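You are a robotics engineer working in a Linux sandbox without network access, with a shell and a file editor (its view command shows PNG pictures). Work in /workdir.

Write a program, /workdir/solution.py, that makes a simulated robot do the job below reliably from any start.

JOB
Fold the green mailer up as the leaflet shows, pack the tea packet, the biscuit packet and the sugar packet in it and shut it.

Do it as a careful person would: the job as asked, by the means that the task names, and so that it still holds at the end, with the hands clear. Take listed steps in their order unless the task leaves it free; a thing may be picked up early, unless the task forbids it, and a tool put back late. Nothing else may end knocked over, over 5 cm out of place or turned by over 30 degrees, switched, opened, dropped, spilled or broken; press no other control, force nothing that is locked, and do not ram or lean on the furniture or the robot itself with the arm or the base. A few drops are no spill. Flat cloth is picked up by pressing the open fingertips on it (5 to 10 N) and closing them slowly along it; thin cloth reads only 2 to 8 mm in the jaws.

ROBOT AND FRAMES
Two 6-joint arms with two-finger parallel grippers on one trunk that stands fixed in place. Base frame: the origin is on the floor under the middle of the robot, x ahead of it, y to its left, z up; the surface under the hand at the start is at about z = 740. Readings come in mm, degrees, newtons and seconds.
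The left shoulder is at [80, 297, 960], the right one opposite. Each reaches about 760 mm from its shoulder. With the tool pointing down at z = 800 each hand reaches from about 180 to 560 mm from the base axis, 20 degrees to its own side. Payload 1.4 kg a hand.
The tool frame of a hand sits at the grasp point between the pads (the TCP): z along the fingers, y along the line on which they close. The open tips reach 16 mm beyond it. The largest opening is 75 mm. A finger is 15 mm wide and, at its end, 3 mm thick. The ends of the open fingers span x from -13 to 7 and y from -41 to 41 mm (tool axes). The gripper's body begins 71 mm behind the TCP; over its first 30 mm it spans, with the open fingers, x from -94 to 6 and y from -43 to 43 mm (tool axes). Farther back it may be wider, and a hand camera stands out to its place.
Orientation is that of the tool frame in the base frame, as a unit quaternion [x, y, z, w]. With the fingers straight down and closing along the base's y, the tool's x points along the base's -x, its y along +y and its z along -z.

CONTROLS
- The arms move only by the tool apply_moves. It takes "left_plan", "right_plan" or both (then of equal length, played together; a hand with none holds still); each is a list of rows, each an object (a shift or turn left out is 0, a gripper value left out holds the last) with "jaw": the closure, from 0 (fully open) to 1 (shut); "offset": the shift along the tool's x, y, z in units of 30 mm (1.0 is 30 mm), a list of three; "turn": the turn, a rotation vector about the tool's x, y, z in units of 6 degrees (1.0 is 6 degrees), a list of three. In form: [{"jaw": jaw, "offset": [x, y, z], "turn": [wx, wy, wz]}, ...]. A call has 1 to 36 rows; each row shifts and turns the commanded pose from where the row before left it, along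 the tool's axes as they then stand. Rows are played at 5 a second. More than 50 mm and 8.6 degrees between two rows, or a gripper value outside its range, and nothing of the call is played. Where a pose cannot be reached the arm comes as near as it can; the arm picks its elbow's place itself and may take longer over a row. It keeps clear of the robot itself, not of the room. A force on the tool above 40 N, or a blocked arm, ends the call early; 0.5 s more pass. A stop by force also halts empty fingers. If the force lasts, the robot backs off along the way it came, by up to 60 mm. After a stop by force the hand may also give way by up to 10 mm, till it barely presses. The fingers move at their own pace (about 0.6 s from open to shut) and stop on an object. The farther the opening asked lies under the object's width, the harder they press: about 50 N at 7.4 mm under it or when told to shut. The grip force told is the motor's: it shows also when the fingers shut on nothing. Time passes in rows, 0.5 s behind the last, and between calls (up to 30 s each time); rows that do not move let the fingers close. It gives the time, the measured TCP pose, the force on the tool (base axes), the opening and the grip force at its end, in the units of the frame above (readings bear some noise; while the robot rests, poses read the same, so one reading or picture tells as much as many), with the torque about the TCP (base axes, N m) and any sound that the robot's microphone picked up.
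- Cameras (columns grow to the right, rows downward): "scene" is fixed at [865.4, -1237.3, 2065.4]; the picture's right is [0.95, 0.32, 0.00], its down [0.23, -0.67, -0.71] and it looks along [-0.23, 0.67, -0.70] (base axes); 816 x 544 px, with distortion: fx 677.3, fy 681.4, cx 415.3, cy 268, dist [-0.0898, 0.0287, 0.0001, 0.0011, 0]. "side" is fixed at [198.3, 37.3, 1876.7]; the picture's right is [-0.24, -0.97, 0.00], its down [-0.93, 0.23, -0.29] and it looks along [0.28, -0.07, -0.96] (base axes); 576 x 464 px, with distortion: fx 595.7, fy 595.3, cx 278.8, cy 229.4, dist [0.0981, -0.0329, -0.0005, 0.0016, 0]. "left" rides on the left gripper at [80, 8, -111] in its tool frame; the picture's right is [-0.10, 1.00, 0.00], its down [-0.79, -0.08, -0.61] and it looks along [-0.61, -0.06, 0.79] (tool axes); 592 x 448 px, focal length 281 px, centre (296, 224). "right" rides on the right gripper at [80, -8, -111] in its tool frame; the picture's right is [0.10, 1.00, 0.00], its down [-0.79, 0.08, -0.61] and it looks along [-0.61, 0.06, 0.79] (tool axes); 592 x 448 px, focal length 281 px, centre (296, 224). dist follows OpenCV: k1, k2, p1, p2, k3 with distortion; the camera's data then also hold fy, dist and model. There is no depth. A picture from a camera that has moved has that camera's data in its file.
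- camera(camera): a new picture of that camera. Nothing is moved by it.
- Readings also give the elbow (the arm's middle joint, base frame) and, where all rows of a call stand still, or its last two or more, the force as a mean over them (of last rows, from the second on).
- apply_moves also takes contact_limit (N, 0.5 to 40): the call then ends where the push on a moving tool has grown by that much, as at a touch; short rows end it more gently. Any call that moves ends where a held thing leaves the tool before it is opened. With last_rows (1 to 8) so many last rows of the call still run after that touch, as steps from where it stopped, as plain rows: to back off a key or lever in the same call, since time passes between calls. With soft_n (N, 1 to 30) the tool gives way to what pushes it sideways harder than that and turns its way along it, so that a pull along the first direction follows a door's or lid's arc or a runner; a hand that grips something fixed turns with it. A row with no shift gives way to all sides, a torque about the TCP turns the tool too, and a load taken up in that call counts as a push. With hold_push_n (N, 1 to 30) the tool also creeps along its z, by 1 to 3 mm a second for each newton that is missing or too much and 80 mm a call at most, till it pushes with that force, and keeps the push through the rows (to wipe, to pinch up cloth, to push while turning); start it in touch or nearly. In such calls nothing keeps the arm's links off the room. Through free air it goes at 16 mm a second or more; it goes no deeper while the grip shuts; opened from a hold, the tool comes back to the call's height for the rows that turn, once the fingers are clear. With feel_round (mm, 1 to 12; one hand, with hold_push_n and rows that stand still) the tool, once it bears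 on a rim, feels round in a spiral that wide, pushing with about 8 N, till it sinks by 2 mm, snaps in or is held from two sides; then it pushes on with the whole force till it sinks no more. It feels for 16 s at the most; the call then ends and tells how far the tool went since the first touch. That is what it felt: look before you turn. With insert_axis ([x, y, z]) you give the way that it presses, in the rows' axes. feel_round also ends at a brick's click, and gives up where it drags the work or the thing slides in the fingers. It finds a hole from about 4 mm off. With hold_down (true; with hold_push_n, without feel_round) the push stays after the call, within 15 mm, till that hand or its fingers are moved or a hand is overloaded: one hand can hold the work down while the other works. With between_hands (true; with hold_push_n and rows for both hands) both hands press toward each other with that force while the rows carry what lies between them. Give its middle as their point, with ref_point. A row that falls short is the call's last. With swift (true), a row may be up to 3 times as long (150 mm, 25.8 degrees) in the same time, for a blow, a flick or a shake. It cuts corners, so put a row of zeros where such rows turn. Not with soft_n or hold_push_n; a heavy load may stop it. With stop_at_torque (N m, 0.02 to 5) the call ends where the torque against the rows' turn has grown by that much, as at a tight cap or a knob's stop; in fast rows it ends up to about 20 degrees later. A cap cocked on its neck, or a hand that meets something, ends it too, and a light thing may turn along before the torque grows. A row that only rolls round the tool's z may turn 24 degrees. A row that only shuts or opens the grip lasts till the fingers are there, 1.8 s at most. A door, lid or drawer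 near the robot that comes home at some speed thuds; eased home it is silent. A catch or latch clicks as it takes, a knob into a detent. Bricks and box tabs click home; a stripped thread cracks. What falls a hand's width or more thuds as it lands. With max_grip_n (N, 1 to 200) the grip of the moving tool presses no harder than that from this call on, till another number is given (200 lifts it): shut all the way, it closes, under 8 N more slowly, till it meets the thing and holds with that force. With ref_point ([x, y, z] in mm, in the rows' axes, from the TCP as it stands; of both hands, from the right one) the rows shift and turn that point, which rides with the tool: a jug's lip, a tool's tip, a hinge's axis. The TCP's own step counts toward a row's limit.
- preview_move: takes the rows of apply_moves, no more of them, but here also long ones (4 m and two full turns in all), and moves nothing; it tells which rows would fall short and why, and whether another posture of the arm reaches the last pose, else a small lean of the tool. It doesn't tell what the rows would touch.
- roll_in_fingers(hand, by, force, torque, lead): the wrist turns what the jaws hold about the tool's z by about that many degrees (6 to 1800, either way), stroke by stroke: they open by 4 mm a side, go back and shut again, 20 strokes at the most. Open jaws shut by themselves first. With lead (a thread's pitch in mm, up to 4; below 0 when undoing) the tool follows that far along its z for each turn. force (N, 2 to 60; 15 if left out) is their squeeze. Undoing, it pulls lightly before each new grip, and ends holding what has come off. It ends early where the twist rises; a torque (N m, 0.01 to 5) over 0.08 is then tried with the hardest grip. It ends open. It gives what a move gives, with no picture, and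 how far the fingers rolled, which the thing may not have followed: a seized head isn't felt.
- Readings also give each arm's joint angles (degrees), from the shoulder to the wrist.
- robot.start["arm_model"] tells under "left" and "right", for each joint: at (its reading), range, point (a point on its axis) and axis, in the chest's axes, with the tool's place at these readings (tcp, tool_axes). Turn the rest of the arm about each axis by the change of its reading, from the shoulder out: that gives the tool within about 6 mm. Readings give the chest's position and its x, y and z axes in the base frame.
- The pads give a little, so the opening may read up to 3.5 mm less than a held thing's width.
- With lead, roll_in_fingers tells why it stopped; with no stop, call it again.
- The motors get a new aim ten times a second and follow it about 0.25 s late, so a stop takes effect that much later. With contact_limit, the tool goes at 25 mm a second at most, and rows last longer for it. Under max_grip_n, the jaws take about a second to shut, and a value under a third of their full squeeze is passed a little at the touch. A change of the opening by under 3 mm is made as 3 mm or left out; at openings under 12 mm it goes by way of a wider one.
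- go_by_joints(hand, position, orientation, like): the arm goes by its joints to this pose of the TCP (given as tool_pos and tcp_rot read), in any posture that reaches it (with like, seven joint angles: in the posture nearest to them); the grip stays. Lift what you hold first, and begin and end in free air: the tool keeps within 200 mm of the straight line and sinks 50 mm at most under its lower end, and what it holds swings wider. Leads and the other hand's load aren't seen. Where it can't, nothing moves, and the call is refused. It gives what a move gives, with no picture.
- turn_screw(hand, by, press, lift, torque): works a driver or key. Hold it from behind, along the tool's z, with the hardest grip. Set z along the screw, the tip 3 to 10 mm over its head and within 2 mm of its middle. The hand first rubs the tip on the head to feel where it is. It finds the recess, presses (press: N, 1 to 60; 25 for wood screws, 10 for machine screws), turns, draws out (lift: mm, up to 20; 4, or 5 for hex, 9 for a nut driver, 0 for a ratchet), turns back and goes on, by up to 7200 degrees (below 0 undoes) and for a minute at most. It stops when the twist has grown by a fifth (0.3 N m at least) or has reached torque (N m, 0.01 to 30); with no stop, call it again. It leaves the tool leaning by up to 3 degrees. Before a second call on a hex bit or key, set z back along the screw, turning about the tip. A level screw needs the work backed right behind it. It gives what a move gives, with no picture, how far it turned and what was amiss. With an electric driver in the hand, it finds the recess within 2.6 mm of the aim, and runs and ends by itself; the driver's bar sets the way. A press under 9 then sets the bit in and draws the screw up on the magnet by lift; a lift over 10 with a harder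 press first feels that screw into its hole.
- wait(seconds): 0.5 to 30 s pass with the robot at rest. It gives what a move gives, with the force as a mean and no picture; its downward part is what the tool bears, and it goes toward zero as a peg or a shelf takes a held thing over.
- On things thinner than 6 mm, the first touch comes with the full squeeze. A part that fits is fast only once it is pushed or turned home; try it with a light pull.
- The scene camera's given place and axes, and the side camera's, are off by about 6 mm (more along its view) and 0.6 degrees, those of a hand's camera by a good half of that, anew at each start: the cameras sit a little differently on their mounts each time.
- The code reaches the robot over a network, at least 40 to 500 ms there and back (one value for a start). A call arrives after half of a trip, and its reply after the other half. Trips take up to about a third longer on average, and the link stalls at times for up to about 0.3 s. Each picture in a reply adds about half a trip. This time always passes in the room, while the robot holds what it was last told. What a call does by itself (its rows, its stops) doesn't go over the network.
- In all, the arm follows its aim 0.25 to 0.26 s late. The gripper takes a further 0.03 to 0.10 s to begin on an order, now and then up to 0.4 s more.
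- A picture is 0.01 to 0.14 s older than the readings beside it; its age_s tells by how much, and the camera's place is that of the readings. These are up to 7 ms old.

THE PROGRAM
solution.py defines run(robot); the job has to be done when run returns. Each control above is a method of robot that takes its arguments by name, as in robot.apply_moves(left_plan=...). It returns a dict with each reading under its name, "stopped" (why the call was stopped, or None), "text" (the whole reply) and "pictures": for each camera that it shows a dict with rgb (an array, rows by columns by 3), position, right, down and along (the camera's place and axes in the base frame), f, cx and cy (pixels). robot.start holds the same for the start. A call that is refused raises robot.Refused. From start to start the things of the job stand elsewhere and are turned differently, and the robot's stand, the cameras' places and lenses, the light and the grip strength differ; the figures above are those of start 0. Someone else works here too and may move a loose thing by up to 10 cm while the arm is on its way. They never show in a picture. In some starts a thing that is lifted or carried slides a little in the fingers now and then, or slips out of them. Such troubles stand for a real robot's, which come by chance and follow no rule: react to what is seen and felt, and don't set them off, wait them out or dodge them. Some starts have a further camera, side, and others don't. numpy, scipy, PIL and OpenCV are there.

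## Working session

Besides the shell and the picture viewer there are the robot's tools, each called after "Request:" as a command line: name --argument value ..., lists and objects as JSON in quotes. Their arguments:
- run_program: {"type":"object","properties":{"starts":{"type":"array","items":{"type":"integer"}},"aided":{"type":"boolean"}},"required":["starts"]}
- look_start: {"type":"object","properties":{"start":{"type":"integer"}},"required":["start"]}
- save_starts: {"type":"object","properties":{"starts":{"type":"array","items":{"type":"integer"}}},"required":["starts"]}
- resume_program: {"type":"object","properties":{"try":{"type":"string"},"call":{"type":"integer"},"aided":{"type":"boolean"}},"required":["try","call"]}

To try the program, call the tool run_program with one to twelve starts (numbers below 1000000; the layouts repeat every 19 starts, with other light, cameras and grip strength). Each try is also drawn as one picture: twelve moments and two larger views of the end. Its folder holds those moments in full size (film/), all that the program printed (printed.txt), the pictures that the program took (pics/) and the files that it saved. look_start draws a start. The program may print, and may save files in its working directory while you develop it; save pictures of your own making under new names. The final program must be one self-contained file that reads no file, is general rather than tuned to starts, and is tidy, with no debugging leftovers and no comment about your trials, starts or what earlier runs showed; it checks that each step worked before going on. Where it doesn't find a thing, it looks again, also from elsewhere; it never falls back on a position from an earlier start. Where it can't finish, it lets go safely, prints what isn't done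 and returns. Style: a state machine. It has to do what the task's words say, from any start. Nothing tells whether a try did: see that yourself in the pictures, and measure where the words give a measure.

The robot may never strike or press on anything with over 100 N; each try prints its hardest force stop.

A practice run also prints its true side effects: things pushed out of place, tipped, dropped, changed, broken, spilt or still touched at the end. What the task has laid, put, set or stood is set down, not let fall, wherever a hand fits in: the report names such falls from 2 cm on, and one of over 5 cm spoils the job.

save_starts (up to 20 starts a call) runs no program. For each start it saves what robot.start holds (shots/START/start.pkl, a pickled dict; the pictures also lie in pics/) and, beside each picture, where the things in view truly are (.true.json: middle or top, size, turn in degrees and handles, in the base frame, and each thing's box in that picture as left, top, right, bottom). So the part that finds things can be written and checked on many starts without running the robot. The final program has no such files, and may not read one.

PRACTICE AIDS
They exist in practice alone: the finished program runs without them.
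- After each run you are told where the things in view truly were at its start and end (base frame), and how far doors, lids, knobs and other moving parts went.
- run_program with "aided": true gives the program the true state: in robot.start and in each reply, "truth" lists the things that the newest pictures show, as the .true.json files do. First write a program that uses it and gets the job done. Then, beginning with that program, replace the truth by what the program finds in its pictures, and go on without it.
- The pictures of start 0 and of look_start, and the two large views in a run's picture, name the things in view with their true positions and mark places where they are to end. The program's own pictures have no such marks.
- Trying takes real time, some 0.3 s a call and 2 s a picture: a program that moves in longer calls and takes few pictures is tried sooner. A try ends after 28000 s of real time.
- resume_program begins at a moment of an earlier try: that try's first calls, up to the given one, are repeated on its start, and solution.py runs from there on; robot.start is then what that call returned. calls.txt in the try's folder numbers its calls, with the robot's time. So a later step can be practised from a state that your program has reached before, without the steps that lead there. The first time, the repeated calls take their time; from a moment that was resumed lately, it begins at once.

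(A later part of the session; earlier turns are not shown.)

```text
truly, parts that move: green mailer right outer wall turns from 90 (shut) to 0 (open) degrees: -0 at the start, -0.4 to 9.8 on the way, 0.3 at the end; green mailer right back ear turns from 90 (shut) to 0 (open) degrees: 0 at the start, -11.9 to 125.1 on the way, 68.3 at the end; green mailer right wall top turns from 90 (shut) to 0 (open) degrees: 0 at the start, 0 to 96.5 on the way, 61.9 at the end; green mailer back wall turns from 90 (shut) to 0 (open) degrees: -0 at the start, -0 to 145.8 on the way, 88.4 at the end; green mailer left outer wall turns from 90 (shut) to 0 (open) degrees: -0 at the start, -0.4 to 90.4 on the way, 89.6 at the end; green mailer left wall top turns from 90 (shut) to 0 (open) degrees: 0 at the start, -0.1 to 91.8 on the way, 89.2 at the end; green mailer right front ear turns from 90 (shut) to 0 (open) degrees: -0 at the start, -47.6 to 145.5 on the way, 69.8 at the end; green mailer right inner wall turns from 90 (shut) to 0 (open) degrees: 0 at the start, -0.1 to 13.3 on the way, 2.3 at the end

start 10: the program ran to its end; ended at 897 s after 436 calls; force stops 0; side effects: none; picture: runs/092_start10/film.png
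truly, at the start (base frame, mm): green mailer middle [375.0, -75.0, 741.0], turned -40.0 degrees; tea packet middle [237.0, 230.0, 748.0], turned 124.0 degrees; green mailer inside top [378.0, -72.0, 743.0], turned -40.0 degrees; biscuit packet middle [297.0, 353.0, 748.0], turned -77.0 degrees; sugar packet middle [269.0, -333.0, 748.0], turned -129.0 degrees; green mailer front wall middle [314.0, -148.0, 741.0], turned to 0.0 degrees (shut 90.0, open 0.0); green mailer left lid wing middle [415.0, 140.0, 741.0], turned to 0.0 degrees (shut 90.0, open 0.0); green mailer left back ear middle [348.0, 72.0, 741.0], turned to 0.0 degrees (shut 90.0, open 0.0); green mailer left front ear middle [226.0, -72.0, 741.0], turned to -0.0 degrees (shut 90.0, open 0.0); green mailer left outer wall middle [276.0, 9.0, 741.0], turned to -0.0 degrees (shut 90.0, open 0.0); green mailer right front ear middle [403.0, -222.0, 741.0], turned to -0.0 degrees (shut 90.0, open 0.0); green mailer right outer wall middle [475.0, -159.0, 741.0], turned to -0.0 degrees (shut 90.0, open 0.0); green mailer lid middle [498.0, 69.0, 741.0], turned to -0.0 degrees (shut 90.0, open 0.0); green mailer left wall top middle [246.0, 35.0, 741.0], turned to 0.0 degrees (shut 90.0, open 0.0); green mailer back wall middle [437.0, -2.0, 741.0], turned to -0.0 degrees (shut 90.0, open 0.0); green mailer left inner wall middle [216.0, 60.0, 741.0], turned to 0.0 degrees (shut 90.0, open 0.0)
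truly, at the end (base frame, mm): green mailer middle [415.0, 3.0, 741.0], turned -91.0 degrees; tea packet middle [516.0, 451.0, 748.0], turned -60.0 degrees; green mailer inside top [419.0, 3.0, 743.0], turned -91.0 degrees; biscuit packet middle [363.0, 445.0, 748.0], turned 0.0 degrees; sugar packet middle [363.0, -410.0, 748.0], turned 180.0 degrees; green mailer right inner wall middle [410.0, -182.0, 780.0], turned to 2.6 degrees (shut 90.0, open 0.0); green mailer left wall top middle [417.0, 93.0, 814.0], turned to 92.3 degrees (shut 90.0, open 0.0); green mailer left lid wing middle [488.0, 110.0, 871.0], turned to 0.3 degrees (shut 90.0, open 0.0); green mailer right front ear middle [378.0, -95.0, 777.0], turned to 70.9 degrees (shut 90.0, open 0.0); green mailer right lid wing middle [490.0, -107.0, 870.0], turned to -14.5 degrees (shut 90.0, open 0.0); green mailer left front ear middle [384.0, 94.0, 777.0], turned to 89.5 degrees (shut 90.0, open 0.0); green mailer left outer wall middle [417.0, 96.0, 778.0], turned to 89.6 degrees (shut 90.0, open 0.0); green mailer right wall top middle [411.0, -165.0, 745.0], turned to 62.4 degrees (shut 90.0, open 0.0); green mailer left inner wall middle [417.0, 89.0, 778.0], turned to 87.1 degrees (shut 90.0, open 0.0); green mailer right back ear middle [448.0, -98.0, 777.0], turned to 68.4 degrees (shut 90.0, open 0.0); green mailer right outer wall middle [412.0, -127.0, 742.0], turned to 0.1 degrees (shut 90.0, open 0.0)
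truly, parts that move: green mailer front wall turns from 90 (shut) to 0 (open) degrees: 0 at the start, 0 to 152.5 on the way, 90 at the end; green mailer left lid wing turns from 90 (shut) to 0 (open) degrees: 0 at the start, 0 to 0.4 on the way, 0.3 at the end; green mailer left back ear turns from 90 (shut) to 0 (open) degrees: 0 at the start, -27.9 to 127.3 on the way, 89.5 at the end; green mailer left front ear turns from 90 (shut) to 0 (open) degrees: -0 at the start, -49.6 to 147.3 on the way, 89.5 at the end; green mailer left outer wall turns from 90 (shut) to 0 (open) degrees: -0 at the start, -0.5 to 90.4 on the way, 89.6 at the end; green mailer right front ear turns from 90 (shut) to 0 (open) degrees: -0 at the start, -49.5 to 145.8 on the way, 70.9 at the end; green mailer right outer wall turns from 90 (shut) to 0 (open) degrees: -0 at the start, -0.4 to 12.1 on the way, 0.1 at the end; green mailer lid turns from 90 (shut) to 0 (open) degrees: -0 at the start, -22.3 to 0.4 on the way, -8.4 at the end

start 11: the program ran to its end; ended at 944 s after 423 calls; force stops 0; side effects: none; picture: runs/092_start11/film.png
truly, at the start (base frame, mm): green mailer middle [401.0, -124.0, 741.0], turned -90.0 degrees; tea packet middle [392.0, 214.0, 748.0], turned 139.0 degrees; green mailer inside top [405.0, -124.0, 743.0], turned -90.0 degrees; biscuit packet middle [569.0, 248.0, 748.0], turned 82.0 degrees; sugar packet middle [570.0, -335.0, 748.0], turned -106.0 degrees; green mailer front wall middle [306.0, -124.0, 741.0], turned to -0.0 degrees (shut 90.0, open 0.0); green mailer right front ear middle [307.0, -241.0, 741.0], turned to -0.0 degrees (shut 90.0, open 0.0); green mailer right outer wall middle [401.0, -254.0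, 741.0], turned to -0.0 degrees (shut 90.0, open 0.0); green mailer right wall top middle [402.0, -294.0, 741.0], turned to 0.0 degrees (shut 90.0, open 0.0); green mailer back wall middle [497.0, -124.0, 741.0], turned to -0.0 degrees (shut 90.0, open 0.0); green mailer right back ear middle [495.0, -240.0, 741.0], turned to 0.0 degrees (shut 90.0, open 0.0); green mailer right inner wall middle [402.0, -333.0, 741.0], turned to 0.0 degrees (shut 90.0, open 0.0); green mailer left front ear middle [306.0, -8.0, 741.0], turned to -0.0 degrees (shut 90.0, open 0.0); green mailer left inner wall middle [400.0, 85.0, 741.0], turned to 0.0 degrees (shut 90.0, open 0.0); green mailer left outer wall middle [400.0, 6.0, 741.0], turned to -0.0 degrees (shut 90.0, open 0.0); green mailer left wall top middle [400.0, 46.0, 741.0], turned to 0.0 degrees (shut 90.0, open 0.0)
truly, at the end (base frame, mm): green mailer middle [417.0, 6.0, 741.0], turned -89.0 degrees; tea packet middle [358.0, 450.0, 748.0], turned -180.0 degrees; green mailer inside top [421.0, 7.0, 743.0], turned -89.0 degrees; biscuit packet middle [512.0, 453.0, 748.0], turned -180.0 degrees; sugar packet middle [551.0, -403.0, 748.0], turned 180.0 degrees; green mailer right inner wall middle [419.0, -176.0, 785.0], turned to 1.4 degrees (shut 90.0, open 0.0); green mailer left wall top middle [416.0, 97.0, 815.0], turned to 89.3 degrees (shut 90.0, open 0.0); green mailer left lid wing middle [489.0, 116.0, 871.0], turned to 0.1 degrees (shut 90.0, open 0.0); green mailer right lid wing middle [494.0, -102.0, 870.0], turned to -5.4 degrees (shut 90.0, open 0.0); green mailer right front ear middle [385.0, -91.0, 777.0], turned to 73.8 degrees (shut 90.0, open 0.0); green mailer left front ear middle [384.0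, 96.0, 777.0], turned to 89.5 degrees (shut 90.0, open 0.0); green mailer left outer wall middle [416.0, 100.0, 778.0], turned to 89.6 degrees (shut 90.0, open 0.0); green mailer left inner wall middle [417.0, 93.0, 779.0], turned to 90.1 degrees (shut 90.0, open 0.0); green mailer right wall top middle [419.0, -161.0, 749.0], turned to 62.4 degrees (shut 90.0, open 0.0); green mailer right outer wall middle [419.0, -123.0, 744.0], turned to 3.5 degrees (shut 90.0, open 0.0); green mailer left back ear middle [450.0, 97.0, 777.0], turned to 89.5 degrees (shut 90.0, open 0.0)
truly, parts that move: green mailer front wall turns from 90 (shut) to 0 (open) degrees: -0 at the start, -0 to 153 on the way, 90.2 at the end; green mailer right front ear turns from 90 (shut) to 0 (open) degrees: -0 at the start, -48.5 to 145.8 on the way, 73.8 at the end; green mailer right outer wall turns from 90 (shut) to 0 (open) degrees: -0 at the start, -0.4 to 12.7 on the way, 3.5 at the end; green mailer right wall top turns from 90 (shut) to 0 (open) degrees: 0 at the start, 0 to 99.7 on the way, 62.4 at the end; green mailer back wall turns from 90 (shut) to 0 (open) degrees: -0 at the start, -0 to 146.4 on the way, 88.4 at the end; green mailer right back ear turns from 90 (shut) to 0 (open) degrees: 0 at the start, -12.8 to 130.5 on the way, 75.2 at the end; green mailer right inner wall turns from 90 (shut) to 0 (open) degrees: 0 at the start, 0 to 13.9 on the way, 1.4 at the end; green mailer left front ear turns from 90 (shut) to 0 (open) degrees: -0 at the start, -51.3 to 149.2 on the way, 89.5 at the end

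start 14: the program ran to its end; ended at 831 s after 415 calls; force stops 0; side effects: none; picture: runs/092_start14/film.png
truly, at the start (base frame, mm): green mailer middle [450.0, 16.0, 741.0], turned -32.0 degrees; tea packet middle [426.0, 470.0, 748.0], turned 107.0 degrees; green mailer inside top [452.0, 19.0, 743.0], turned -32.0 degrees; biscuit packet middle [359.0, 266.0, 748.0], turned -28.0 degrees; sugar packet middle [389.0, -223.0, 748.0], turned -89.0 degrees; green mailer left front ear middle [301.0, -2.0, 741.0], turned to -0.0 degrees (shut 90.0, open 0.0); green mailer left back ear middle [402.0, 157.0, 741.0], turned to 0.0 degrees (shut 90.0, open 0.0); green mailer left inner wall middle [273.0, 127.0, 741.0], turned to 0.0 degrees (shut 90.0, open 0.0); green mailer left wall top middle [306.0, 106.0, 741.0], turned to 0.0 degrees (shut 90.0, open 0.0); green mailer front wall middle [399.0, -65.0, 741.0], turned to 0.0 degrees (shut 90.0, open 0.0); green mailer left outer wall middle [340.0, 85.0, 741.0], turned to -0.0 degrees (shut 90.0, open 0.0); green mailer left lid wing middle [459.0, 234.0, 741.0], turned to 0.0 degrees (shut 90.0, open 0.0); green mailer back wall middle [501.0, 96.0, 741.0], turned to -0.0 degrees (shut 90.0, open 0.0); green mailer lid middle [551.0, 176.0, 741.0], turned to -0.0 degrees (shut 90.0, open 0.0); green mailer right front ear middle [498.0, -126.0, 741.0], turned to -0.0 degrees (shut 90.0, open 0.0); green mailer tuck flap middle [599.0, 252.0, 741.0], turned to -0.0 degrees (shut 90.0, open 0.0)
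truly, at the end (base frame, mm): green mailer middle [426.0, -1.0, 741.0], turned -90.0 degrees; tea packet middle [388.0, 446.0, 748.0], turned -180.0 degrees; green mailer inside top [430.0, -1.0, 743.0], turned -90.0 degrees; biscuit packet middle [536.0, 448.0, 748.0], turned 1.0 degrees; sugar packet middle [393.0, -413.0, 748.0], turned -179.0 degrees; green mailer right inner wall middle [425.0, -183.0, 787.0], turned to 2.7 degrees (shut 90.0, open 0.0); green mailer left wall top middle [427.0, 90.0, 815.0], turned to 88.9 degrees (shut 90.0, open 0.0); green mailer left lid wing middle [496.0, 108.0, 871.0], turned to 0.2 degrees (shut 90.0, open 0.0); green mailer left front ear middle [394.0, 90.0, 776.0], turned to 89.5 degrees (shut 90.0, open 0.0); green mailer right front ear middle [393.0, -95.0, 776.0], turned to 80.7 degrees (shut 90.0, open 0.0); green mailer right lid wing middle [506.0, -108.0, 869.0], turned to -23.7 degrees (shut 90.0, open 0.0); green mailer left outer wall middle [427.0, 93.0, 778.0], turned to 89.6 degrees (shut 90.0, open 0.0); green mailer right wall top middle [425.0, -168.0, 751.0], turned to 59.4 degrees (shut 90.0, open 0.0); green mailer left inner wall middle [427.0, 86.0, 779.0], turned to 90.5 degrees (shut 90.0, open 0.0); green mailer right outer wall middle [425.0, -130.0, 745.0], turned to 5.1 degrees (shut 90.0, open 0.0); green mailer right back ear middle [461.0, -101.0, 777.0], turned to 66.4 degrees (shut 90.0, open 0.0)
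truly, parts that move: green mailer left front ear turns from 90 (shut) to 0 (open) degrees: -0 at the start, -50 to 151.1 on the way, 89.5 at the end; green mailer left back ear turns from 90 (shut) to 0 (open) degrees: 0 at the start, -30.9 to 122.5 on the way, 89.5 at the end; green mailer left inner wall turns from 90 (shut) to 0 (open) degrees: 0 at the start, -0.1 to 110.9 on the way, 90.5 at the end; green mailer left wall top turns from 90 (shut) to 0 (open) degrees: 0 at the start, -0.1 to 92.3 on the way, 88.9 at the end; green mailer front wall turns from 90 (shut) to 0 (open) degrees: 0 at the start, 0 to 152.6 on the way, 90.6 at the end; green mailer left outer wall turns from 90 (shut) to 0 (open) degrees: -0 at the start, -0 to 90.4 on the way, 89.6 at the end; green mailer left lid wing turns from 90 (shut) to 0 (open) degrees: 0 at the start, 0 to 0.3 on the way, 0.2 at the end; green mailer back wall turns from 90 (shut) to 0 (open) degrees: -0 at the start, -0.1 to 147.9 on the way, 88.4 at the end

start 15: the program ran to its end; ended at 845 s after 386 calls; force stops 0; side effects: none; picture: runs/092_start15/film.png
truly, at the start (base frame, mm): green mailer middle [378.0, 95.0, 741.0], turned -77.0 degrees; tea packet middle [565.0, 512.0, 748.0], turned 54.0 degrees; green mailer inside top [382.0, 96.0, 743.0], turned -77.0 degrees; biscuit packet middle [580.0, 391.0, 748.0], turned 90.0 degrees; sugar packet middle [323.0, -192.0, 748.0], turned -120.0 degrees; green mailer left inner wall middle [331.0, 299.0, 741.0], turned to 0.0 degrees (shut 90.0, open 0.0); green mailer left wall top middle [340.0, 260.0, 741.0], turned to 0.0 degrees (shut 90.0, open 0.0); green mailer right front ear middle [313.0, -40.0, 741.0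], turned to -0.0 degrees (shut 90.0, open 0.0); green mailer left outer wall middle [349.0, 222.0, 741.0], turned to -0.0 degrees (shut 90.0, open 0.0); green mailer front wall middle [285.0, 73.0, 741.0], turned to 0.0 degrees (shut 90.0, open 0.0); green mailer left back ear middle [443.0, 230.0, 741.0], turned to 0.0 degrees (shut 90.0, open 0.0); green mailer left front ear middle [260.0, 187.0, 741.0], turned to -0.0 degrees (shut 90.0, open 0.0); green mailer right outer wall middle [408.0, -32.0, 741.0], turned to -0.0 degrees (shut 90.0, open 0.0); green mailer right wall top middle [417.0, -70.0, 741.0], turned to 0.0 degrees (shut 90.0, open 0.0); green mailer left lid wing middle [538.0, 244.0, 741.0], turned to 0.0 degrees (shut 90.0, open 0.0); green mailer right inner wall middle [425.0, -109.0, 741.0], turned to 0.0 degrees (shut 90.0, open 0.0)
truly, at the end (base frame, mm): green mailer middle [424.0, -2.0, 741.0], turned -90.0 degrees; tea packet middle [565.0, 512.0, 748.0], turned 54.0 degrees; green mailer inside top [428.0, -2.0, 743.0], turned -90.0 degrees; biscuit packet middle [388.0, 447.0, 748.0], turned 0.0 degrees; sugar packet middle [364.0, -416.0, 748.0], turned -180.0 degrees; green mailer right inner wall middle [423.0, -187.0, 780.0], turned to 2.1 degrees (shut 90.0, open 0.0); green mailer left wall top middle [424.0, 88.0, 815.0], turned to 89.8 degrees (shut 90.0, open 0.0); green mailer left lid wing middle [491.0, 107.0, 871.0], turned to 0.1 degrees (shut 90.0, open 0.0); green mailer right front ear middle [390.0, -101.0, 776.0], turned to 70.8 degrees (shut 90.0, open 0.0); green mailer left front ear middle [392.0, 88.0, 776.0], turned to 89.5 degrees (shut 90.0, open 0.0); green mailer right lid wing middle [500.0, -110.0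, 870.0], turned to -22.5 degrees (shut 90.0, open 0.0); green mailer left outer wall middle [424.0, 91.0, 778.0], turned to 89.6 degrees (shut 90.0, open 0.0); green mailer left inner wall middle [424.0, 84.0, 779.0], turned to 89.7 degrees (shut 90.0, open 0.0); green mailer right wall top middle [423.0, -170.0, 745.0], turned to 62.6 degrees (shut 90.0, open 0.0); green mailer right outer wall middle [423.0, -132.0, 742.0], turned to 0.0 degrees (shut 90.0, open 0.0); green mailer right back ear middle [458.0, -102.0, 777.0], turned to 68.2 degrees (shut 90.0, open 0.0)
truly, parts that move: green mailer left inner wall turns from 90 (shut) to 0 (open) degrees: 0 at the start, -0.1 to 110.1 on the way, 89.7 at the end; green mailer left wall top turns from 90 (shut) to 0 (open) degrees: 0 at the start, -0.2 to 96.4 on the way, 89.8 at the end; green mailer right front ear turns from 90 (shut) to 0 (open) degrees: -0 at the start, -47.6 to 145.7 on the way, 70.8 at the end; green mailer left outer wall turns from 90 (shut) to 0 (open) degrees: -0 at the start, -0.4 to 90.4 on the way, 89.6 at the end; green mailer front wall turns from 90 (shut) to 0 (open) degrees: 0 at the start, 0 to 153 on the way, 90.7 at the end; green mailer left back ear turns from 90 (shut) to 0 (open) degrees: 0 at the start, -28 to 130.7 on the way, 89.5 at the end; green mailer left front ear turns from 90 (shut) to 0 (open) degrees: -0 at the start, -51.2 to 148.9 on the way, 89.5 at the end; green mailer right outer wall turns from 90 (shut) to 0 (open) degrees: -0 at the start, -0.4 to 9.7 on the way, 0 at the end

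start 17: the program ran to its end; ended at 947 s after 410 calls; force stops 0; side effects: none; picture: runs/092_start17/film.png
truly, at the start (base frame, mm): green mailer middle [492.0, -158.0, 741.0], turned -147.0 degrees; tea packet middle [561.0, 193.0, 748.0], turned -52.0 degrees; green mailer inside top [494.0, -161.0, 743.0], turned -147.0 degrees; biscuit packet middle [360.0, 107.0, 748.0], turned 21.0 degrees; sugar packet middle [350.0, -425.0, 748.0], turned -60.0 degrees; green mailer right wall top middle [350.0, -251.0, 741.0], turned to 0.0 degrees (shut 90.0, open 0.0); green mailer right outer wall middle [383.0, -229.0, 741.0], turned to -0.0 degrees (shut 90.0, open 0.0); green mailer right front ear middle [343.0, -143.0, 741.0], turned to -0.0 degrees (shut 90.0, open 0.0); green mailer right inner wall middle [317.0, -272.0, 741.0], turned to 0.0 degrees (shut 90.0, open 0.0); green mailer right back ear middle [446.0, -301.0, 741.0], turned to 0.0 degrees (shut 90.0, open 0.0); green mailer front wall middle [440.0, -78.0, 741.0], turned to 0.0 degrees (shut 90.0, open 0.0); green mailer back wall middle [544.0, -238.0, 741.0], turned to -0.0 degrees (shut 90.0, open 0.0); green mailer left front ear middle [538.0, -16.0, 741.0], turned to -0.0 degrees (shut 90.0, open 0.0); green mailer right lid wing middle [504.0, -376.0, 741.0], turned to 0.0 degrees (shut 90.0, open 0.0); green mailer lid middle [595.0, -317.0, 741.0], turned to -0.0 degrees (shut 90.0, open 0.0); green mailer left outer wall middle [601.0, -87.0, 741.0], turned to -0.0 degrees (shut 90.0, open 0.0)
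truly, at the end (base frame, mm): green mailer middle [417.0, 9.0, 741.0], turned -91.0 degrees; tea packet middle [538.0, 456.0, 748.0], turned 0.0 degrees; green mailer inside top [421.0, 9.0, 743.0], turned -91.0 degrees; biscuit packet middle [359.0, 454.0, 748.0], turned 1.0 degrees; sugar packet middle [350.0, -425.0, 748.0], turned -60.0 degrees; green mailer right inner wall middle [414.0, -174.0, 789.0], turned to 1.4 degrees (shut 90.0, open 0.0); green mailer left wall top middle [418.0, 100.0, 815.0], turned to 90.0 degrees (shut 90.0, open 0.0); green mailer left lid wing middle [488.0, 118.0, 871.0], turned to 0.3 degrees (shut 90.0, open 0.0); green mailer left front ear middle [386.0, 100.0, 776.0], turned to 89.5 degrees (shut 90.0, open 0.0); green mailer right front ear middle [383.0, -85.0, 776.0], turned to 79.6 degrees (shut 90.0, open 0.0); green mailer right lid wing middle [496.0, -99.0, 870.0], turned to -23.4 degrees (shut 90.0, open 0.0); green mailer left outer wall middle [418.0, 103.0, 778.0], turned to 89.6 degrees (shut 90.0, open 0.0); green mailer right wall top middle [414.0, -158.0, 753.0], turned to 58.4 degrees (shut 90.0, open 0.0); green mailer left inner wall middle [418.0, 96.0, 779.0], turned to 89.5 degrees (shut 90.0, open 0.0); green mailer right outer wall middle [415.0, -120.0, 746.0], turned to 6.8 degrees (shut 90.0, open 0.0); green mailer left back ear middle [452.0, 99.0, 777.0], turned to 89.5 degrees (shut 90.0, open 0.0)
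truly, parts that move: green mailer right wall top turns from 90 (shut) to 0 (open) degrees: 0 at the start, -0.1 to 96.7 on the way, 58.4 at the end; green mailer right outer wall turns from 90 (shut) to 0 (open) degrees: -0 at the start, -0.4 to 16.8 on the way, 6.8 at the end; green mailer right front ear turns from 90 (shut) to 0 (open) degrees: -0 at the start, -47.2 to 148 on the way, 79.6 at the end; green mailer right inner wall turns from 90 (shut) to 0 (open) degrees: 0 at the start, -0.1 to 14.1 on the way, 1.4 at the end; green mailer right back ear turns from 90 (shut) to 0 (open) degrees: 0 at the start, -17.5 to 123 on the way, 70 at the end; green mailer front wall turns from 90 (shut) to 0 (open) degrees: 0 at the start, 0 to 152.1 on the way, 90.4 at the end; green mailer back wall turns from 90 (shut) to 0 (open) degrees: -0 at the start, -0 to 148.9 on the way, 88.4 at the end; green mailer left front ear turns from 90 (shut) to 0 (open) degrees: -0 at the start, -48.2 to 146.8 on the way, 89.5 at the end

start 18: the program ran to its end; ended at 112 s after 73 calls; force stops 0; side effects: none; picture: runs/092_start18/film.png
truly, at the start (base frame, mm): green mailer middle [524.0, -123.0, 741.0], turned 35.0 degrees; tea packet middle [349.0, 245.0, 748.0], turned -157.0 degrees; green mailer inside top [521.0, -120.0, 743.0], turned 35.0 degrees; biscuit packet middle [486.0, 238.0, 748.0], turned -8.0 degrees; sugar packet middle [334.0, -465.0, 748.0], turned -63.0 degrees; green mailer left inner wall middle [352.0, -243.0, 741.0], turned to 0.0 degrees (shut 90.0, open 0.0); green mailer tuck flap middle [363.0, 106.0, 741.0], turned to -0.0 degrees (shut 90.0, open 0.0); green mailer left wall top middle [384.0, -220.0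, 741.0], turned to 0.0 degrees (shut 90.0, open 0.0); green mailer left outer wall middle [417.0, -198.0, 741.0], turned to -0.0 degrees (shut 90.0, open 0.0); green mailer left back ear middle [374.0, -113.0, 741.0], turned to 0.0 degrees (shut 90.0, open 0.0); green mailer lid middle [415.0, 32.0, 741.0], turned to -0.0 degrees (shut 90.0, open 0.0); green mailer left lid wing middle [326.0, -31.0, 741.0], turned to 0.0 degrees (shut 90.0, open 0.0); green mailer left front ear middle [482.0, -267.0, 741.0], turned to -0.0 degrees (shut 90.0, open 0.0); green mailer right lid wing middle [505.0, 95.0, 741.0], turned to 0.0 degrees (shut 90.0, open 0.0); green mailer back wall middle [469.0, -45.0, 741.0], turned to -0.0 degrees (shut 90.0, open 0.0); green mailer front wall middle [578.0, -201.0, 741.0], turned to 0.0 degrees (shut 90.0, open 0.0)
truly, at the end (base frame, mm): green mailer middle [482.0, 3.0, 742.0], turned 14.0 degrees; tea packet middle [365.0, 449.0, 748.0], turned -180.0 degrees; green mailer inside top [481.0, 7.0, 743.0], turned 14.0 degrees; biscuit packet middle [518.0, 451.0, 748.0], turned 0.0 degrees; sugar packet middle [334.0, -465.0, 748.0], turned -63.0 degrees; green mailer tuck flap middle [413.0, 274.0, 742.0], turned to 0.1 degrees (shut 90.0, open 0.0); green mailer left lid wing middle [329.0, 160.0, 742.0], turned to 0.3 degrees (shut 90.0, open 0.0); green mailer lid middle [435.0, 187.0, 741.0], turned to 0.0 degrees (shut 90.0, open 0.0); green mailer left front ear middle [392.0, -117.0, 742.0], turned to 0.1 degrees (shut 90.0, open 0.0); green mailer left back ear middle [346.0, 66.0, 742.0], turned to 0.4 degrees (shut 90.0, open 0.0); green mailer back wall middle [458.0, 96.0, 741.0], turned to -0.0 degrees (shut 90.0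, open 0.0); green mailer right lid wing middle [541.0, 213.0, 742.0], turned to 0.5 degrees (shut 90.0, open 0.0); green mailer left inner wall middle [279.0, -48.0, 742.0], turned to 0.0 degrees (shut 90.0, open 0.0); green mailer left wall top middle [317.0, -39.0, 742.0], turned to -0.0 degrees (shut 90.0, open 0.0); green mailer left outer wall middle [356.0, -29.0, 742.0], turned to 0.0 degrees (shut 90.0, open 0.0); green mailer front wall middle [505.0, -89.0, 742.0], turned to 0.2 degrees (shut 90.0, open 0.0)
truly, parts that move: green mailer left inner wall turns from 90 (shut) to 0 (open) degrees: 0 at the start, 0 to 0 on the way, 0 at the end; green mailer tuck flap turns from 90 (shut) to 0 (open) degrees: -0 at the start, -0 to 0.1 on the way, 0.1 at the end; green mailer left wall top turns from 90 (shut) to 0 (open) degrees: 0 at the start, 0 to 0 on the way, -0 at the end; green mailer left outer wall turns from 90 (shut) to 0 (open) degrees: -0 at the start, -0 to -0 on the way, 0 at the end; green mailer left back ear turns from 90 (shut) to 0 (open) degrees: 0 at the start, 0 to 0.4 on the way, 0.4 at the end; green mailer lid turns from 90 (shut) to 0 (open) degrees: -0 at the start, -0 to -0 on the way, 0 at the end; green mailer left lid wing turns from 90 (shut) to 0 (open) degrees: 0 at the start, 0 to 0.3 on the way, 0.3 at the end; green mailer left front ear turns from 90 (shut) to 0 (open) degrees: -0 at the start, -0 to 0.1 on the way, 0.1 at the end

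start 23: the program ran to its end; ended at 791 s after 383 calls; force stops 0; side effects: none; picture: runs/092_start23/film.png
truly, at the start (base frame, mm): green mailer middle [470.0, 54.0, 741.0], turned -46.0 degrees; tea packet middle [378.0, 434.0, 748.0], turned 65.0 degrees; green mailer inside top [473.0, 57.0, 743.0], turned -46.0 degrees; biscuit packet middle [427.0, 309.0, 748.0], turned 179.0 degrees; sugar packet middle [381.0, -351.0, 748.0], turned -48.0 degrees; green mailer left front ear middle [322.0, 72.0, 741.0], turned to -0.0 degrees (shut 90.0, open 0.0); green mailer front wall middle [402.0, -12.0, 741.0], turned to 0.0 degrees (shut 90.0, open 0.0); green mailer left inner wall middle [325.0, 204.0, 741.0], turned to 0.0 degrees (shut 90.0, open 0.0); green mailer left wall top middle [352.0, 176.0, 741.0], turned to 0.0 degrees (shut 90.0, open 0.0); green mailer left outer wall middle [380.0, 147.0, 741.0], turned to -0.0 degrees (shut 90.0, open 0.0); green mailer left back ear middle [457.0, 203.0, 741.0], turned to 0.0 degrees (shut 90.0, open 0.0); green mailer right front ear middle [483.0, -95.0, 741.0], turned to -0.0 degrees (shut 90.0, open 0.0); green mailer left lid wing middle [530.0, 264.0, 741.0], turned to 0.0 degrees (shut 90.0, open 0.0); green mailer back wall middle [539.0, 120.0, 741.0], turned to -0.0 degrees (shut 90.0, open 0.0); green mailer right outer wall middle [561.0, -39.0, 741.0], turned to -0.0 degrees (shut 90.0, open 0.0); green mailer lid middle [606.0, 186.0, 741.0], turned to -0.0 degrees (shut 90.0, open 0.0)
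truly, at the end (base frame, mm): green mailer middle [426.0, 8.0, 741.0], turned -90.0 degrees; tea packet middle [378.0, 434.0, 748.0], turned 65.0 degrees; green mailer inside top [430.0, 8.0, 743.0], turned -90.0 degrees; biscuit packet middle [518.0, 454.0, 748.0], turned 180.0 degrees; sugar packet middle [382.0, -405.0, 748.0], turned 0.0 degrees; green mailer left wall top middle [427.0, 98.0, 815.0], turned to 89.2 degrees (shut 90.0, open 0.0); green mailer right inner wall middle [425.0, -187.0, 773.0], turned to 0.5 degrees (shut 90.0, open 0.0); green mailer left lid wing middle [496.0, 117.0, 871.0], turned to 0.1 degrees (shut 90.0, open 0.0); green mailer right front ear middle [392.0, -90.0, 776.0], turned to 70.3 degrees (shut 90.0, open 0.0); green mailer left front ear middle [395.0, 99.0, 776.0], turned to 89.5 degrees (shut 90.0, open 0.0); green mailer right lid wing middle [502.0, -100.0, 870.0], turned to -16.1 degrees (shut 90.0, open 0.0); green mailer left outer wall middle [427.0, 102.0, 778.0], turned to 89.6 degrees (shut 90.0, open 0.0); green mailer left inner wall middle [427.0, 95.0, 779.0], turned to 90.2 degrees (shut 90.0, open 0.0); green mailer right wall top middle [425.0, -160.0, 744.0], turned to 47.4 degrees (shut 90.0, open 0.0); green mailer right outer wall middle [426.0, -122.0, 741.0], turned to -0.0 degrees (shut 90.0, open 0.0); green mailer left back ear middle [460.0, 98.0, 777.0], turned to 89.5 degrees (shut 90.0, open 0.0)
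truly, parts that move: green mailer left front ear turns from 90 (shut) to 0 (open) degrees: -0 at the start, -50.5 to 147.2 on the way, 89.5 at the end; green mailer front wall turns from 90 (shut) to 0 (open) degrees: 0 at the start, 0 to 152.8 on the way, 90.6 at the end; green mailer left inner wall turns from 90 (shut) to 0 (open) degrees: 0 at the start, 0 to 109.8 on the way, 90.2 at the end; green mailer left wall top turns from 90 (shut) to 0 (open) degrees: 0 at the start, 0 to 94.9 on the way, 89.2 at the end; green mailer left outer wall turns from 90 (shut) to 0 (open) degrees: -0 at the start, -0.2 to 90.4 on the way, 89.6 at the end; green mailer left back ear turns from 90 (shut) to 0 (open) degrees: 0 at the start, -28.4 to 128.5 on the way, 89.5 at the end; green mailer right front ear turns from 90 (shut) to 0 (open) degrees: -0 at the start, -47.5 to 145 on the way, 70.3 at the end; green mailer left lid wing turns from 90 (shut) to 0 (open) degrees: 0 at the start, 0 to 0.2 on the way, 0.1 at the end

start 32: the program ran to its end; ended at 1056 s after 546 calls; force stops 0; side effects: none; picture: runs/092_start32/film.png
truly, at the start (base frame, mm): green mailer middle [421.0, 25.0, 741.0], turned -101.0 degrees; tea packet middle [420.0, 459.0, 748.0], turned -10.0 degrees; green mailer inside top [425.0, 24.0, 743.0], turned -101.0 degrees; biscuit packet middle [582.0, 301.0, 748.0], turned 170.0 degrees; sugar packet middle [393.0, -291.0, 748.0], turned -59.0 degrees; green mailer right front ear middle [306.0, -71.0, 741.0], turned to -0.0 degrees (shut 90.0, open 0.0); green mailer front wall middle [328.0, 43.0, 741.0], turned to 0.0 degrees (shut 90.0, open 0.0); green mailer right outer wall middle [396.0, -103.0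, 741.0], turned to -0.0 degrees (shut 90.0, open 0.0); green mailer right wall top middle [388.0, -142.0, 741.0], turned to 0.0 degrees (shut 90.0, open 0.0); green mailer right inner wall middle [381.0, -181.0, 741.0], turned to 0.0 degrees (shut 90.0, open 0.0); green mailer left front ear middle [352.0, 157.0, 741.0], turned to -0.0 degrees (shut 90.0, open 0.0); green mailer right back ear middle [491.0, -108.0, 741.0], turned to 0.0 degrees (shut 90.0, open 0.0); green mailer left inner wall middle [462.0, 230.0, 741.0], turned to 0.0 degrees (shut 90.0, open 0.0); green mailer left wall top middle [455.0, 191.0, 741.0], turned to 0.0 degrees (shut 90.0, open 0.0); green mailer back wall middle [515.0, 6.0, 741.0], turned to -0.0 degrees (shut 90.0, open 0.0); green mailer left outer wall middle [447.0, 152.0, 741.0], turned to -0.0 degrees (shut 90.0, open 0.0)
truly, at the end (base frame, mm): green mailer middle [419.0, 11.0, 741.0], turned -88.0 degrees; tea packet middle [421.0, 14.0, 751.0], turned 0.0 degrees; green mailer inside top [423.0, 11.0, 743.0], turned -88.0 degrees; biscuit packet middle [420.0, 16.0, 768.0], turned 180.0 degrees; sugar packet middle [421.0, 11.0, 784.0], turned 3.0 degrees; green mailer left wall top middle [416.0, 101.0, 815.0], turned to 88.2 degrees (shut 90.0, open 0.0); green mailer left lid wing middle [476.0, 122.0, 872.0], turned to 0.1 degrees (shut 90.0, open 0.0); green mailer right lid wing middle [468.0, -92.0, 872.0], turned to 33.9 degrees (shut 90.0, open 0.0); green mailer right wall top middle [422.0, -80.0, 814.0], turned to 90.4 degrees (shut 90.0, open 0.0); green mailer left front ear middle [383.0, 100.0, 777.0], turned to 89.5 degrees (shut 90.0, open 0.0); green mailer left outer wall middle [416.0, 104.0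, 778.0], turned to 89.6 degrees (shut 90.0, open 0.0); green mailer right front ear middle [389.0, -81.0, 777.0], turned to 89.5 degrees (shut 90.0, open 0.0); green mailer left inner wall middle [416.0, 97.0, 779.0], turned to 91.2 degrees (shut 90.0, open 0.0); green mailer right outer wall middle [422.0, -83.0, 778.0], turned to 89.6 degrees (shut 90.0, open 0.0); green mailer right inner wall middle [422.0, -76.0, 778.0], turned to 89.0 degrees (shut 90.0, open 0.0); green mailer left back ear middle [448.0, 102.0, 777.0], turned to 89.5 degrees (shut 90.0, open 0.0)
truly, parts that move: green mailer right front ear turns from 90 (shut) to 0 (open) degrees: -0 at the start, -47.2 to 148.2 on the way, 89.5 at the end; green mailer front wall turns from 90 (shut) to 0 (open) degrees: 0 at the start, 0 to 152.7 on the way, 90 at the end; green mailer right outer wall turns from 90 (shut) to 0 (open) degrees: -0 at the start, -0.5 to 90.3 on the way, 89.6 at the end; green mailer right wall top turns from 90 (shut) to 0 (open) degrees: 0 at the start, 0 to 99.4 on the way, 90.4 at the end; green mailer right inner wall turns from 90 (shut) to 0 (open) degrees: 0 at the start, 0 to 109.9 on the way, 89 at the end; green mailer left front ear turns from 90 (shut) to 0 (open) degrees: -0 at the start, -50.2 to 149.8 on the way, 89.5 at the end; green mailer right back ear turns from 90 (shut) to 0 (open) degrees: 0 at the start, -13.4 to 125.8 on the way, 89.5 at the end; green mailer left inner wall turns from 90 (shut) to 0 (open) degrees: 0 at the start, 0 to 110.1 on the way, 91.2 at the end

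start 35: the program ran to its end; ended at 813 s after 403 calls; force stops 0; side effects: none; picture: runs/092_start35/film.png
truly, at the start (base frame, mm): green mailer middle [433.0, -37.0, 741.0], turned -33.0 degrees; tea packet middle [538.0, 431.0, 748.0], turned 67.0 degrees; green mailer inside top [435.0, -34.0, 743.0], turned -33.0 degrees; biscuit packet middle [686.0, 314.0, 748.0], turned 78.0 degrees; sugar packet middle [496.0, -397.0, 748.0], turned -78.0 degrees; green mailer left front ear middle [284.0, -52.0, 741.0], turned to -0.0 degrees (shut 90.0, open 0.0); green mailer front wall middle [381.0, -117.0, 741.0], turned to 0.0 degrees (shut 90.0, open 0.0); green mailer left outer wall middle [324.0, 34.0, 741.0], turned to -0.0 degrees (shut 90.0, open 0.0); green mailer left wall top middle [291.0, 56.0, 741.0], turned to 0.0 degrees (shut 90.0, open 0.0); green mailer left inner wall middle [258.0, 77.0, 741.0], turned to 0.0 degrees (shut 90.0, open 0.0); green mailer right front ear middle [479.0, -179.0, 741.0], turned to -0.0 degrees (shut 90.0, open 0.0); green mailer left back ear middle [387.0, 105.0, 741.0], turned to 0.0 degrees (shut 90.0, open 0.0); green mailer back wall middle [485.0, 43.0, 741.0], turned to -0.0 degrees (shut 90.0, open 0.0); green mailer right outer wall middle [542.0, -108.0, 741.0], turned to -0.0 degrees (shut 90.0, open 0.0); green mailer left lid wing middle [445.0, 181.0, 741.0], turned to 0.0 degrees (shut 90.0, open 0.0); green mailer right wall top middle [575.0, -130.0, 741.0], turned to 0.0 degrees (shut 90.0, open 0.0)
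truly, at the end (base frame, mm): green mailer middle [422.0, 3.0, 741.0], turned -90.0 degrees; tea packet middle [538.0, 431.0, 748.0], turned 67.0 degrees; green mailer inside top [426.0, 3.0, 743.0], turned -90.0 degrees; biscuit packet middle [368.0, 455.0, 748.0], turned -180.0 degrees; sugar packet middle [496.0, -397.0, 748.0], turned -78.0 degrees; green mailer right inner wall middle [423.0, -180.0, 784.0], turned to 3.4 degrees (shut 90.0, open 0.0); green mailer left wall top middle [422.0, 93.0, 815.0], turned to 89.6 degrees (shut 90.0, open 0.0); green mailer left lid wing middle [490.0, 113.0, 871.0], turned to 0.2 degrees (shut 90.0, open 0.0); green mailer right front ear middle [389.0, -95.0, 776.0], turned to 72.2 degrees (shut 90.0, open 0.0); green mailer left front ear middle [389.0, 93.0, 776.0], turned to 89.5 degrees (shut 90.0, open 0.0); green mailer right lid wing middle [498.0, -105.0, 870.0], turned to -14.5 degrees (shut 90.0, open 0.0); green mailer left outer wall middle [422.0, 96.0, 778.0], turned to 89.6 degrees (shut 90.0, open 0.0); green mailer left inner wall middle [422.0, 89.0, 779.0], turned to 89.8 degrees (shut 90.0, open 0.0); green mailer right wall top middle [423.0, -165.0, 748.0], turned to 61.0 degrees (shut 90.0, open 0.0); green mailer right outer wall middle [423.0, -127.0, 743.0], turned to 2.8 degrees (shut 90.0, open 0.0); green mailer right back ear middle [458.0, -95.0, 777.0], turned to 70.8 degrees (shut 90.0, open 0.0)
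truly, parts that move: green mailer left front ear turns from 90 (shut) to 0 (open) degrees: -0 at the start, -50.5 to 154.2 on the way, 89.5 at the end; green mailer front wall turns from 90 (shut) to 0 (open) degrees: 0 at the start, 0 to 152.8 on the way, 90.4 at the end; green mailer left outer wall turns from 90 (shut) to 0 (open) degrees: -0 at the start, -0.2 to 90.4 on the way, 89.6 at the end; green mailer left wall top turns from 90 (shut) to 0 (open) degrees: 0 at the start, -0.2 to 92.9 on the way, 89.6 at the end; green mailer left inner wall turns from 90 (shut) to 0 (open) degrees: 0 at the start, -0.2 to 102.2 on the way, 89.8 at the end; green mailer right front ear turns from 90 (shut) to 0 (open) degrees: -0 at the start, -48.5 to 146.3 on the way, 72.2 at the end; green mailer left back ear turns from 90 (shut) to 0 (open) degrees: 0 at the start, -25.7 to 129.2 on the way, 89.5 at the end; green mailer back wall turns from 90 (shut) to 0 (open) degrees: -0 at the start, -0 to 145.9 on the way, 88.2 at the end
```

```bash
cd /workdir; for s in 2 6 7 10 11 14 15 17 18 23 32 35; do echo "== $s"; grep -v '^   [0-9]\|^  LOOK\|^STATE\|^   packets\|^   errors\|^  CAL' runs/092_start$s/log.txt | grep -v 'heard: click\|left the tool' | cut -c1-200 | sed 's/{.*//' | tail -8; done
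```

```text
== 2
GIVEUP side_walls GiveUp('could not raise the right side wall')
END 386 t 816 20:17:53 
== 6
GIVEUP wings GiveUp('could not fold the right wing in')
END 577 t 1144 20:27:43 
== 7
GIVEUP side_walls GiveUp('could not raise the right side wall')
END 431 t 892 20:19:13 
== 10
GIVEUP side_walls GiveUp('could not raise the right side wall')
END 436 t 897 20:19:41 
== 11
GIVEUP side_walls GiveUp('could not raise the right side wall')
END 423 t 943 20:20:31 
== 14
GIVEUP side_walls GiveUp('could not raise the right side wall')
END 415 t 831 20:18:50 
== 15
GIVEUP side_walls GiveUp('could not raise the right side wall')
END 386 t 844 20:17:47 
== 17
GIVEUP side_walls GiveUp('could not raise the right side wall')
END 410 t 946 20:22:11 
== 18
GIVEUP place_blank GiveUp('the mailer is not in a shape that can be recognised')
END 73 t 111 19:57:28 
== 23
GIVEUP side_walls GiveUp('could not raise the right side wall')
END 383 t 791 20:17:26 
== 32
GIVEUP wings GiveUp('could not fold the right wing in')
END 546 t 1055 20:26:42 
== 35
GIVEUP side_walls GiveUp('could not raise the right side wall')
END 403 t 813 20:17:32 
```

```bash
cd /workdir; cat dev/lg.sh; grep -n "raise_side\|STATE side\|LOOK" runs/092_start7/log.txt | tail -52 | cut -c1-230 | sed 's/<side_walls:[0-9]*//'
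```

```text
#!/bin/bash
# lg.sh [run] [first line] [last line]
d=$(ls -d /workdir/runs/${1:-}* | tail -1); sed -n "${2:-1},${3:-200}p" $d/log.txt | grep -v "${X:-views_from\|press:.*F.[-0-9]* [-0-9]* [-]*[0-9]\] w0 | $}" | sed -e 's/<[a-z_]*:[0-9]*//' -e 's/^ *//' | cut -c1-${W:-190}
235:   285 raise_side:1526  l at[214 8 23] e[2 2 -2] F[2 2 -1] w0.0 g35 | Loute=1 box(424,-1,760,-91,9)
236:   286 raise_side:1527  r at[43 -58 43] e[0 1 0] F[2 0 20] w2.0 g51 | Route=1 Loute=12 Lrim=7 Linne=7 fron=90 box(422,1,742,-91,0)
237:   287 raise_side:1529  l at[204 17 56] e[-1 0 -5] F[3 4 -2] w63.9 g0 r at[44 -59 43] e[1 1 0] F[4 -1 17] w2.0 g51 | Loute=34 Lrim=10 Linne=9
238:   288 raise_side:1529  l at[119 12 102] e[-2 -5 -6] F[2 3 -1] w63.9 g0 r at[44 -58 43] e[1 1 0] F[3 1 18] w2.0 g51 | Loute=85 Lrim=6 Linne=5 LFear=89 LBear=88
239:   289 raise_side:1530  l at[102 9 99] e[0 -7 -9] F[3 0 -1] w63.9 g0 r at[44 -58 43] e[1 1 0] F[3 1 18] w2.0 g51 | Loute=90 Lrim=14 Linne=12 LBear=91
241:   291 raise_side:1532  l at[241 17 92] e[1 0 1] F[0 -1 -2] w63.9 g0 r at[44 -59 43] e[1 1 -1] F[1 0 18] w2.0 g51 | back=73 Loute=49 Lrim=1 Linne=1 LFear=87 LBear=74
242:   292 let_go:1436<raise_side:1533  r at[43 -59 46] e[0 1 3] F[1 -1 -1] w2.0 g51 | box(424,5,743,-91,1)
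244:   295 let_go:1439<raise_side:1533  r at[84 -62 96] e[4 -2 1] F[0 -1 -2] w36.0 g0 | 
245:STATE side_walls call 295 t 609 clock 20:10:06
247:  LOOK 1.0s 298 conf 0.90 box (424.0, 5.0, 741.0, -91.0, 0) err [-7.1 -0.2] -0.2 | fron?=89 back?=74 lid?=-11 Loute=48 LFear=86 LBear=74 RFear=85 RBear?=72
254:STATE side_walls call 305 t 629 clock 20:10:33
256:  LOOK 0.3s 308 conf 0.92 box (426.0, 5.0, 741.0, -89.0, 0) err [-6.7  0.4] -0.9 | fron?=90 back?=83 lid?=-10 Loute=43 LFear=87 LBear=79 RFear=84 RBear?=68
263:STATE side_walls call 315 t 647 clock 20:11:00
265:  LOOK 0.3s 318 conf 0.92 box (425.0, 5.0, 741.0, -90.0, 0) err [-7.4  0. ] -0.1 | fron?=90 back?=83 lid?=-10 Loute=43 LFear=86 LBear=78 RFear=84 RBear?=68
307:STATE side_walls call 365 t 742 clock 20:14:10
309:  LOOK 0.2s 368 conf 0.90 box (423.0, -1.0, 741.0, -88.0, 0) err [-6.8 -0.4] -1.0 | fron?=88 back?=88 lid?=-10 Loute=90 Lrim=90(-9) Linne=90(+9) LFear=90 LBear=90 RFear=68 RBear?=68
310:   369 raise_side:1517  r at[287 3 89] e[2 -3 -1] F[-2 -1 0] w0.0 g38 | 
315:   375 raise_side:1525  l at[54 -54 58] e[3 1 -3] F[-1 3 -2] w2.0 g51 | box(428,2,761,-88,10)
316:   376 raise_side:1526  r at[213 9 23] e[1 3 -2] F[2 3 -2] w0.0 g38 | 
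317:   377 raise_side:1527  l at[42 -59 42] e[-1 1 -2] F[0 1 18] w2.0 g51 | Route=9 Rrim=11 Rinne=10 box(425,0,742,-88,0)
318:   378 raise_side:1529  r at[206 14 55] e[1 -3 -6] F[3 3 -3] w63.6 g0 l at[42 -59 42] e[-1 0 -2] F[3 -1 18] w2.0 g51 | Rrim=50 Rinne=13
319:   379 raise_side:1529  r at[121 13 102] e[-1 -4 -6] F[2 2 -2] w63.9 g0 l at[42 -59 42] e[-1 1 -2] F[3 1 18] w2.0 g51 | Rrim=86 RFear=70 Rinne=11
320:   380 raise_side:1530  r at[101 9 99] e[0 -7 -9] F[1 0 -2] w63.9 g1 l at[42 -59 42] e[-1 1 -2] F[1 0 17] w2.0 g51 | 
322:   382 raise_side:1532  r at[240 14 90] e[0 -3 -1] F[-1 0 -2] w63.9 g0 l at[42 -59 42] e[-1 1 -2] F[0 0 18] w2.0 g51 | Route=1 Rrim=57 Rinne=2
323:   383 let_go:1436<raise_side:1533  l at[44 -60 42] e[1 -1 -1] F[0 -1 -3] w2.0 g51 | 
325:   386 let_go:1439<raise_side:1533  l at[83 -61 95] e[2 -2 0] F[-1 -1 -1] w36.0 g0 | 
326:STATE side_walls call 386 t 790 clock 20:15:51
328:  LOOK 1.0s 389 conf 0.90 box (425.0, -1.0, 741.0, -88.0, 0) err [-6.4  1.2] -0.6 | fron?=90 back?=88 lid?=-10 Loute=90 Lrim=89(-8) Linne=90(+9) LFear=90 LBear=90 Rrim=57(-14) Rinne=2(+16) RFear=70 RBear?=68
329:   390 raise_side:1517  r at[288 3 86] e[3 -3 -4] F[-1 -2 1] w0.0 g40 | 
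333:   396 raise_side:1525  l at[56 -54 59] e[5 1 -3] F[-1 3 -2] w2.0 g51 | box(430,5,761,-87,10)
334:   397 raise_side:1526  r at[212 7 24] e[0 1 -1] F[1 3 -3] w0.0 g39 | 
335:   398 raise_side:1527  l at[43 -60 43] e[0 0 -1] F[2 2 17] w2.0 g51 | box(425,-1,742,-89,0)
336:   399 raise_side:1529  r at[203 16 61] e[-2 -1 1] F[2 4 -2] w63.9 g0 l at[43 -60 43] e[0 0 -1] F[2 -2 18] w2.0 g51 | Route=5 Rrim=70
337:   400 raise_side:1529  r at[118 12 103] e[-3 -5 -5] F[1 2 0] w64.3 g0 l at[43 -60 43] e[0 0 -1] F[3 1 18] w2.0 g51 | Rrim=95 Rinne=7
338:   401 raise_side:1530  r at[99 9 99] e[-3 -7 -9] F[1 0 -2] w64.3 g0 l at[43 -60 43] e[0 0 -1] F[3 0 18] w2.0 g51 | Route=7 Rinne=8
340:   403 raise_side:1532  r at[241 15 90] e[1 -2 0] F[0 1 -2] w63.9 g0 l at[43 -60 43] e[0 0 0] F[0 1 18] w2.0 g51 | Route=1 Rrim=62 Rinne=2
341:   404 let_go:1436<raise_side:1533  l at[44 -62 43] e[1 -2 0] F[1 1 -2] w2.0 g51 | 
343:   407 let_go:1439<raise_side:1533  l at[84 -61 97] e[4 -1 2] F[0 0 -1] w36.0 g0 | 
344:STATE side_walls call 407 t 839 clock 20:17:37
346:  LOOK 1.0s 410 conf 0.85 box (425.0, -1.0, 741.0, -89.0, 0) err [-6.4  1. ] 0.0 | fron?=90 back?=88 lid?=-10 Loute=90 Lrim=89(-8) Linne=90(+9) LFear=90 LBear=90 Rrim=61(-18) Rinne=2(+15) RFear=70 RBear=68
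347:   411 raise_side:1517  r at[286 2 87] e[1 -4 -3] F[-2 -2 0] w0.0 g36 | 
351:   417 raise_side:1525  l at[56 -56 59] e[5 -1 -3] F[-1 3 -1] w2.0 g51 | box(427,5,761,-87,10)
352:   418 raise_side:1526  r at[210 5 23] e[-2 -1 -2] F[2 3 -2] w0.0 g36 | 
353:   419 raise_side:1527  l at[44 -60 43] e[1 -1 -1] F[1 0 17] w2.0 g50 | fron=90 box(423,1,742,-89,0)
354:   420 raise_side:1529  r at[202 16 62] e[-3 -1 1] F[2 3 -1] w63.9 g0 l at[44 -61 43] e[1 -1 -1] F[4 -1 18] w2.0 g51 | Route=4 Rrim=71
355:   421 raise_side:1529  r at[117 12 103] e[-4 -5 -5] F[0 2 -2] w63.9 g0 l at[44 -61 43] e[1 -1 -1] F[2 -2 18] w2.0 g51 | Rrim=96 Rinne=6
356:   422 raise_side:1530  r at[98 9 99] e[-4 -7 -9] F[1 0 -2] w63.9 g0 l at[44 -61 43] e[1 -1 -1] F[3 1 17] w2.0 g51 | Route=6 Rinne=8
358:   424 raise_side:1532  r at[240 15 92] e[0 -2 2] F[0 0 -2] w63.9 g0 l at[44 -61 43] e[1 -1 -1] F[1 1 19] w2.0 g51 | Route=0 Rrim=62 Rinne=2
359:   425 let_go:1436<raise_side:1533  l at[45 -63 43] e[2 -3 0] F[1 -1 -2] w2.0 g51 | 
361:   428 let_go:1439<raise_side:1533  l at[85 -62 96] e[5 -2 1] F[0 0 -2] w36.0 g0 | 
362:STATE side_walls call 428 t 888 clock 20:19:06
364:  LOOK 1.2s 431 conf 0.83 box (424.0, 1.0, 741.0, -89.0, 0) err [-6.4  0.7] -0.0 | fron?=90 back?=88 lid?=-10 Loute=90 Lrim=89(-8) Linne=90(+9) LFear=90 LBear=90 Rrim=62(-21) Rinne=2(+13) RFear=70 RBear=68
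```

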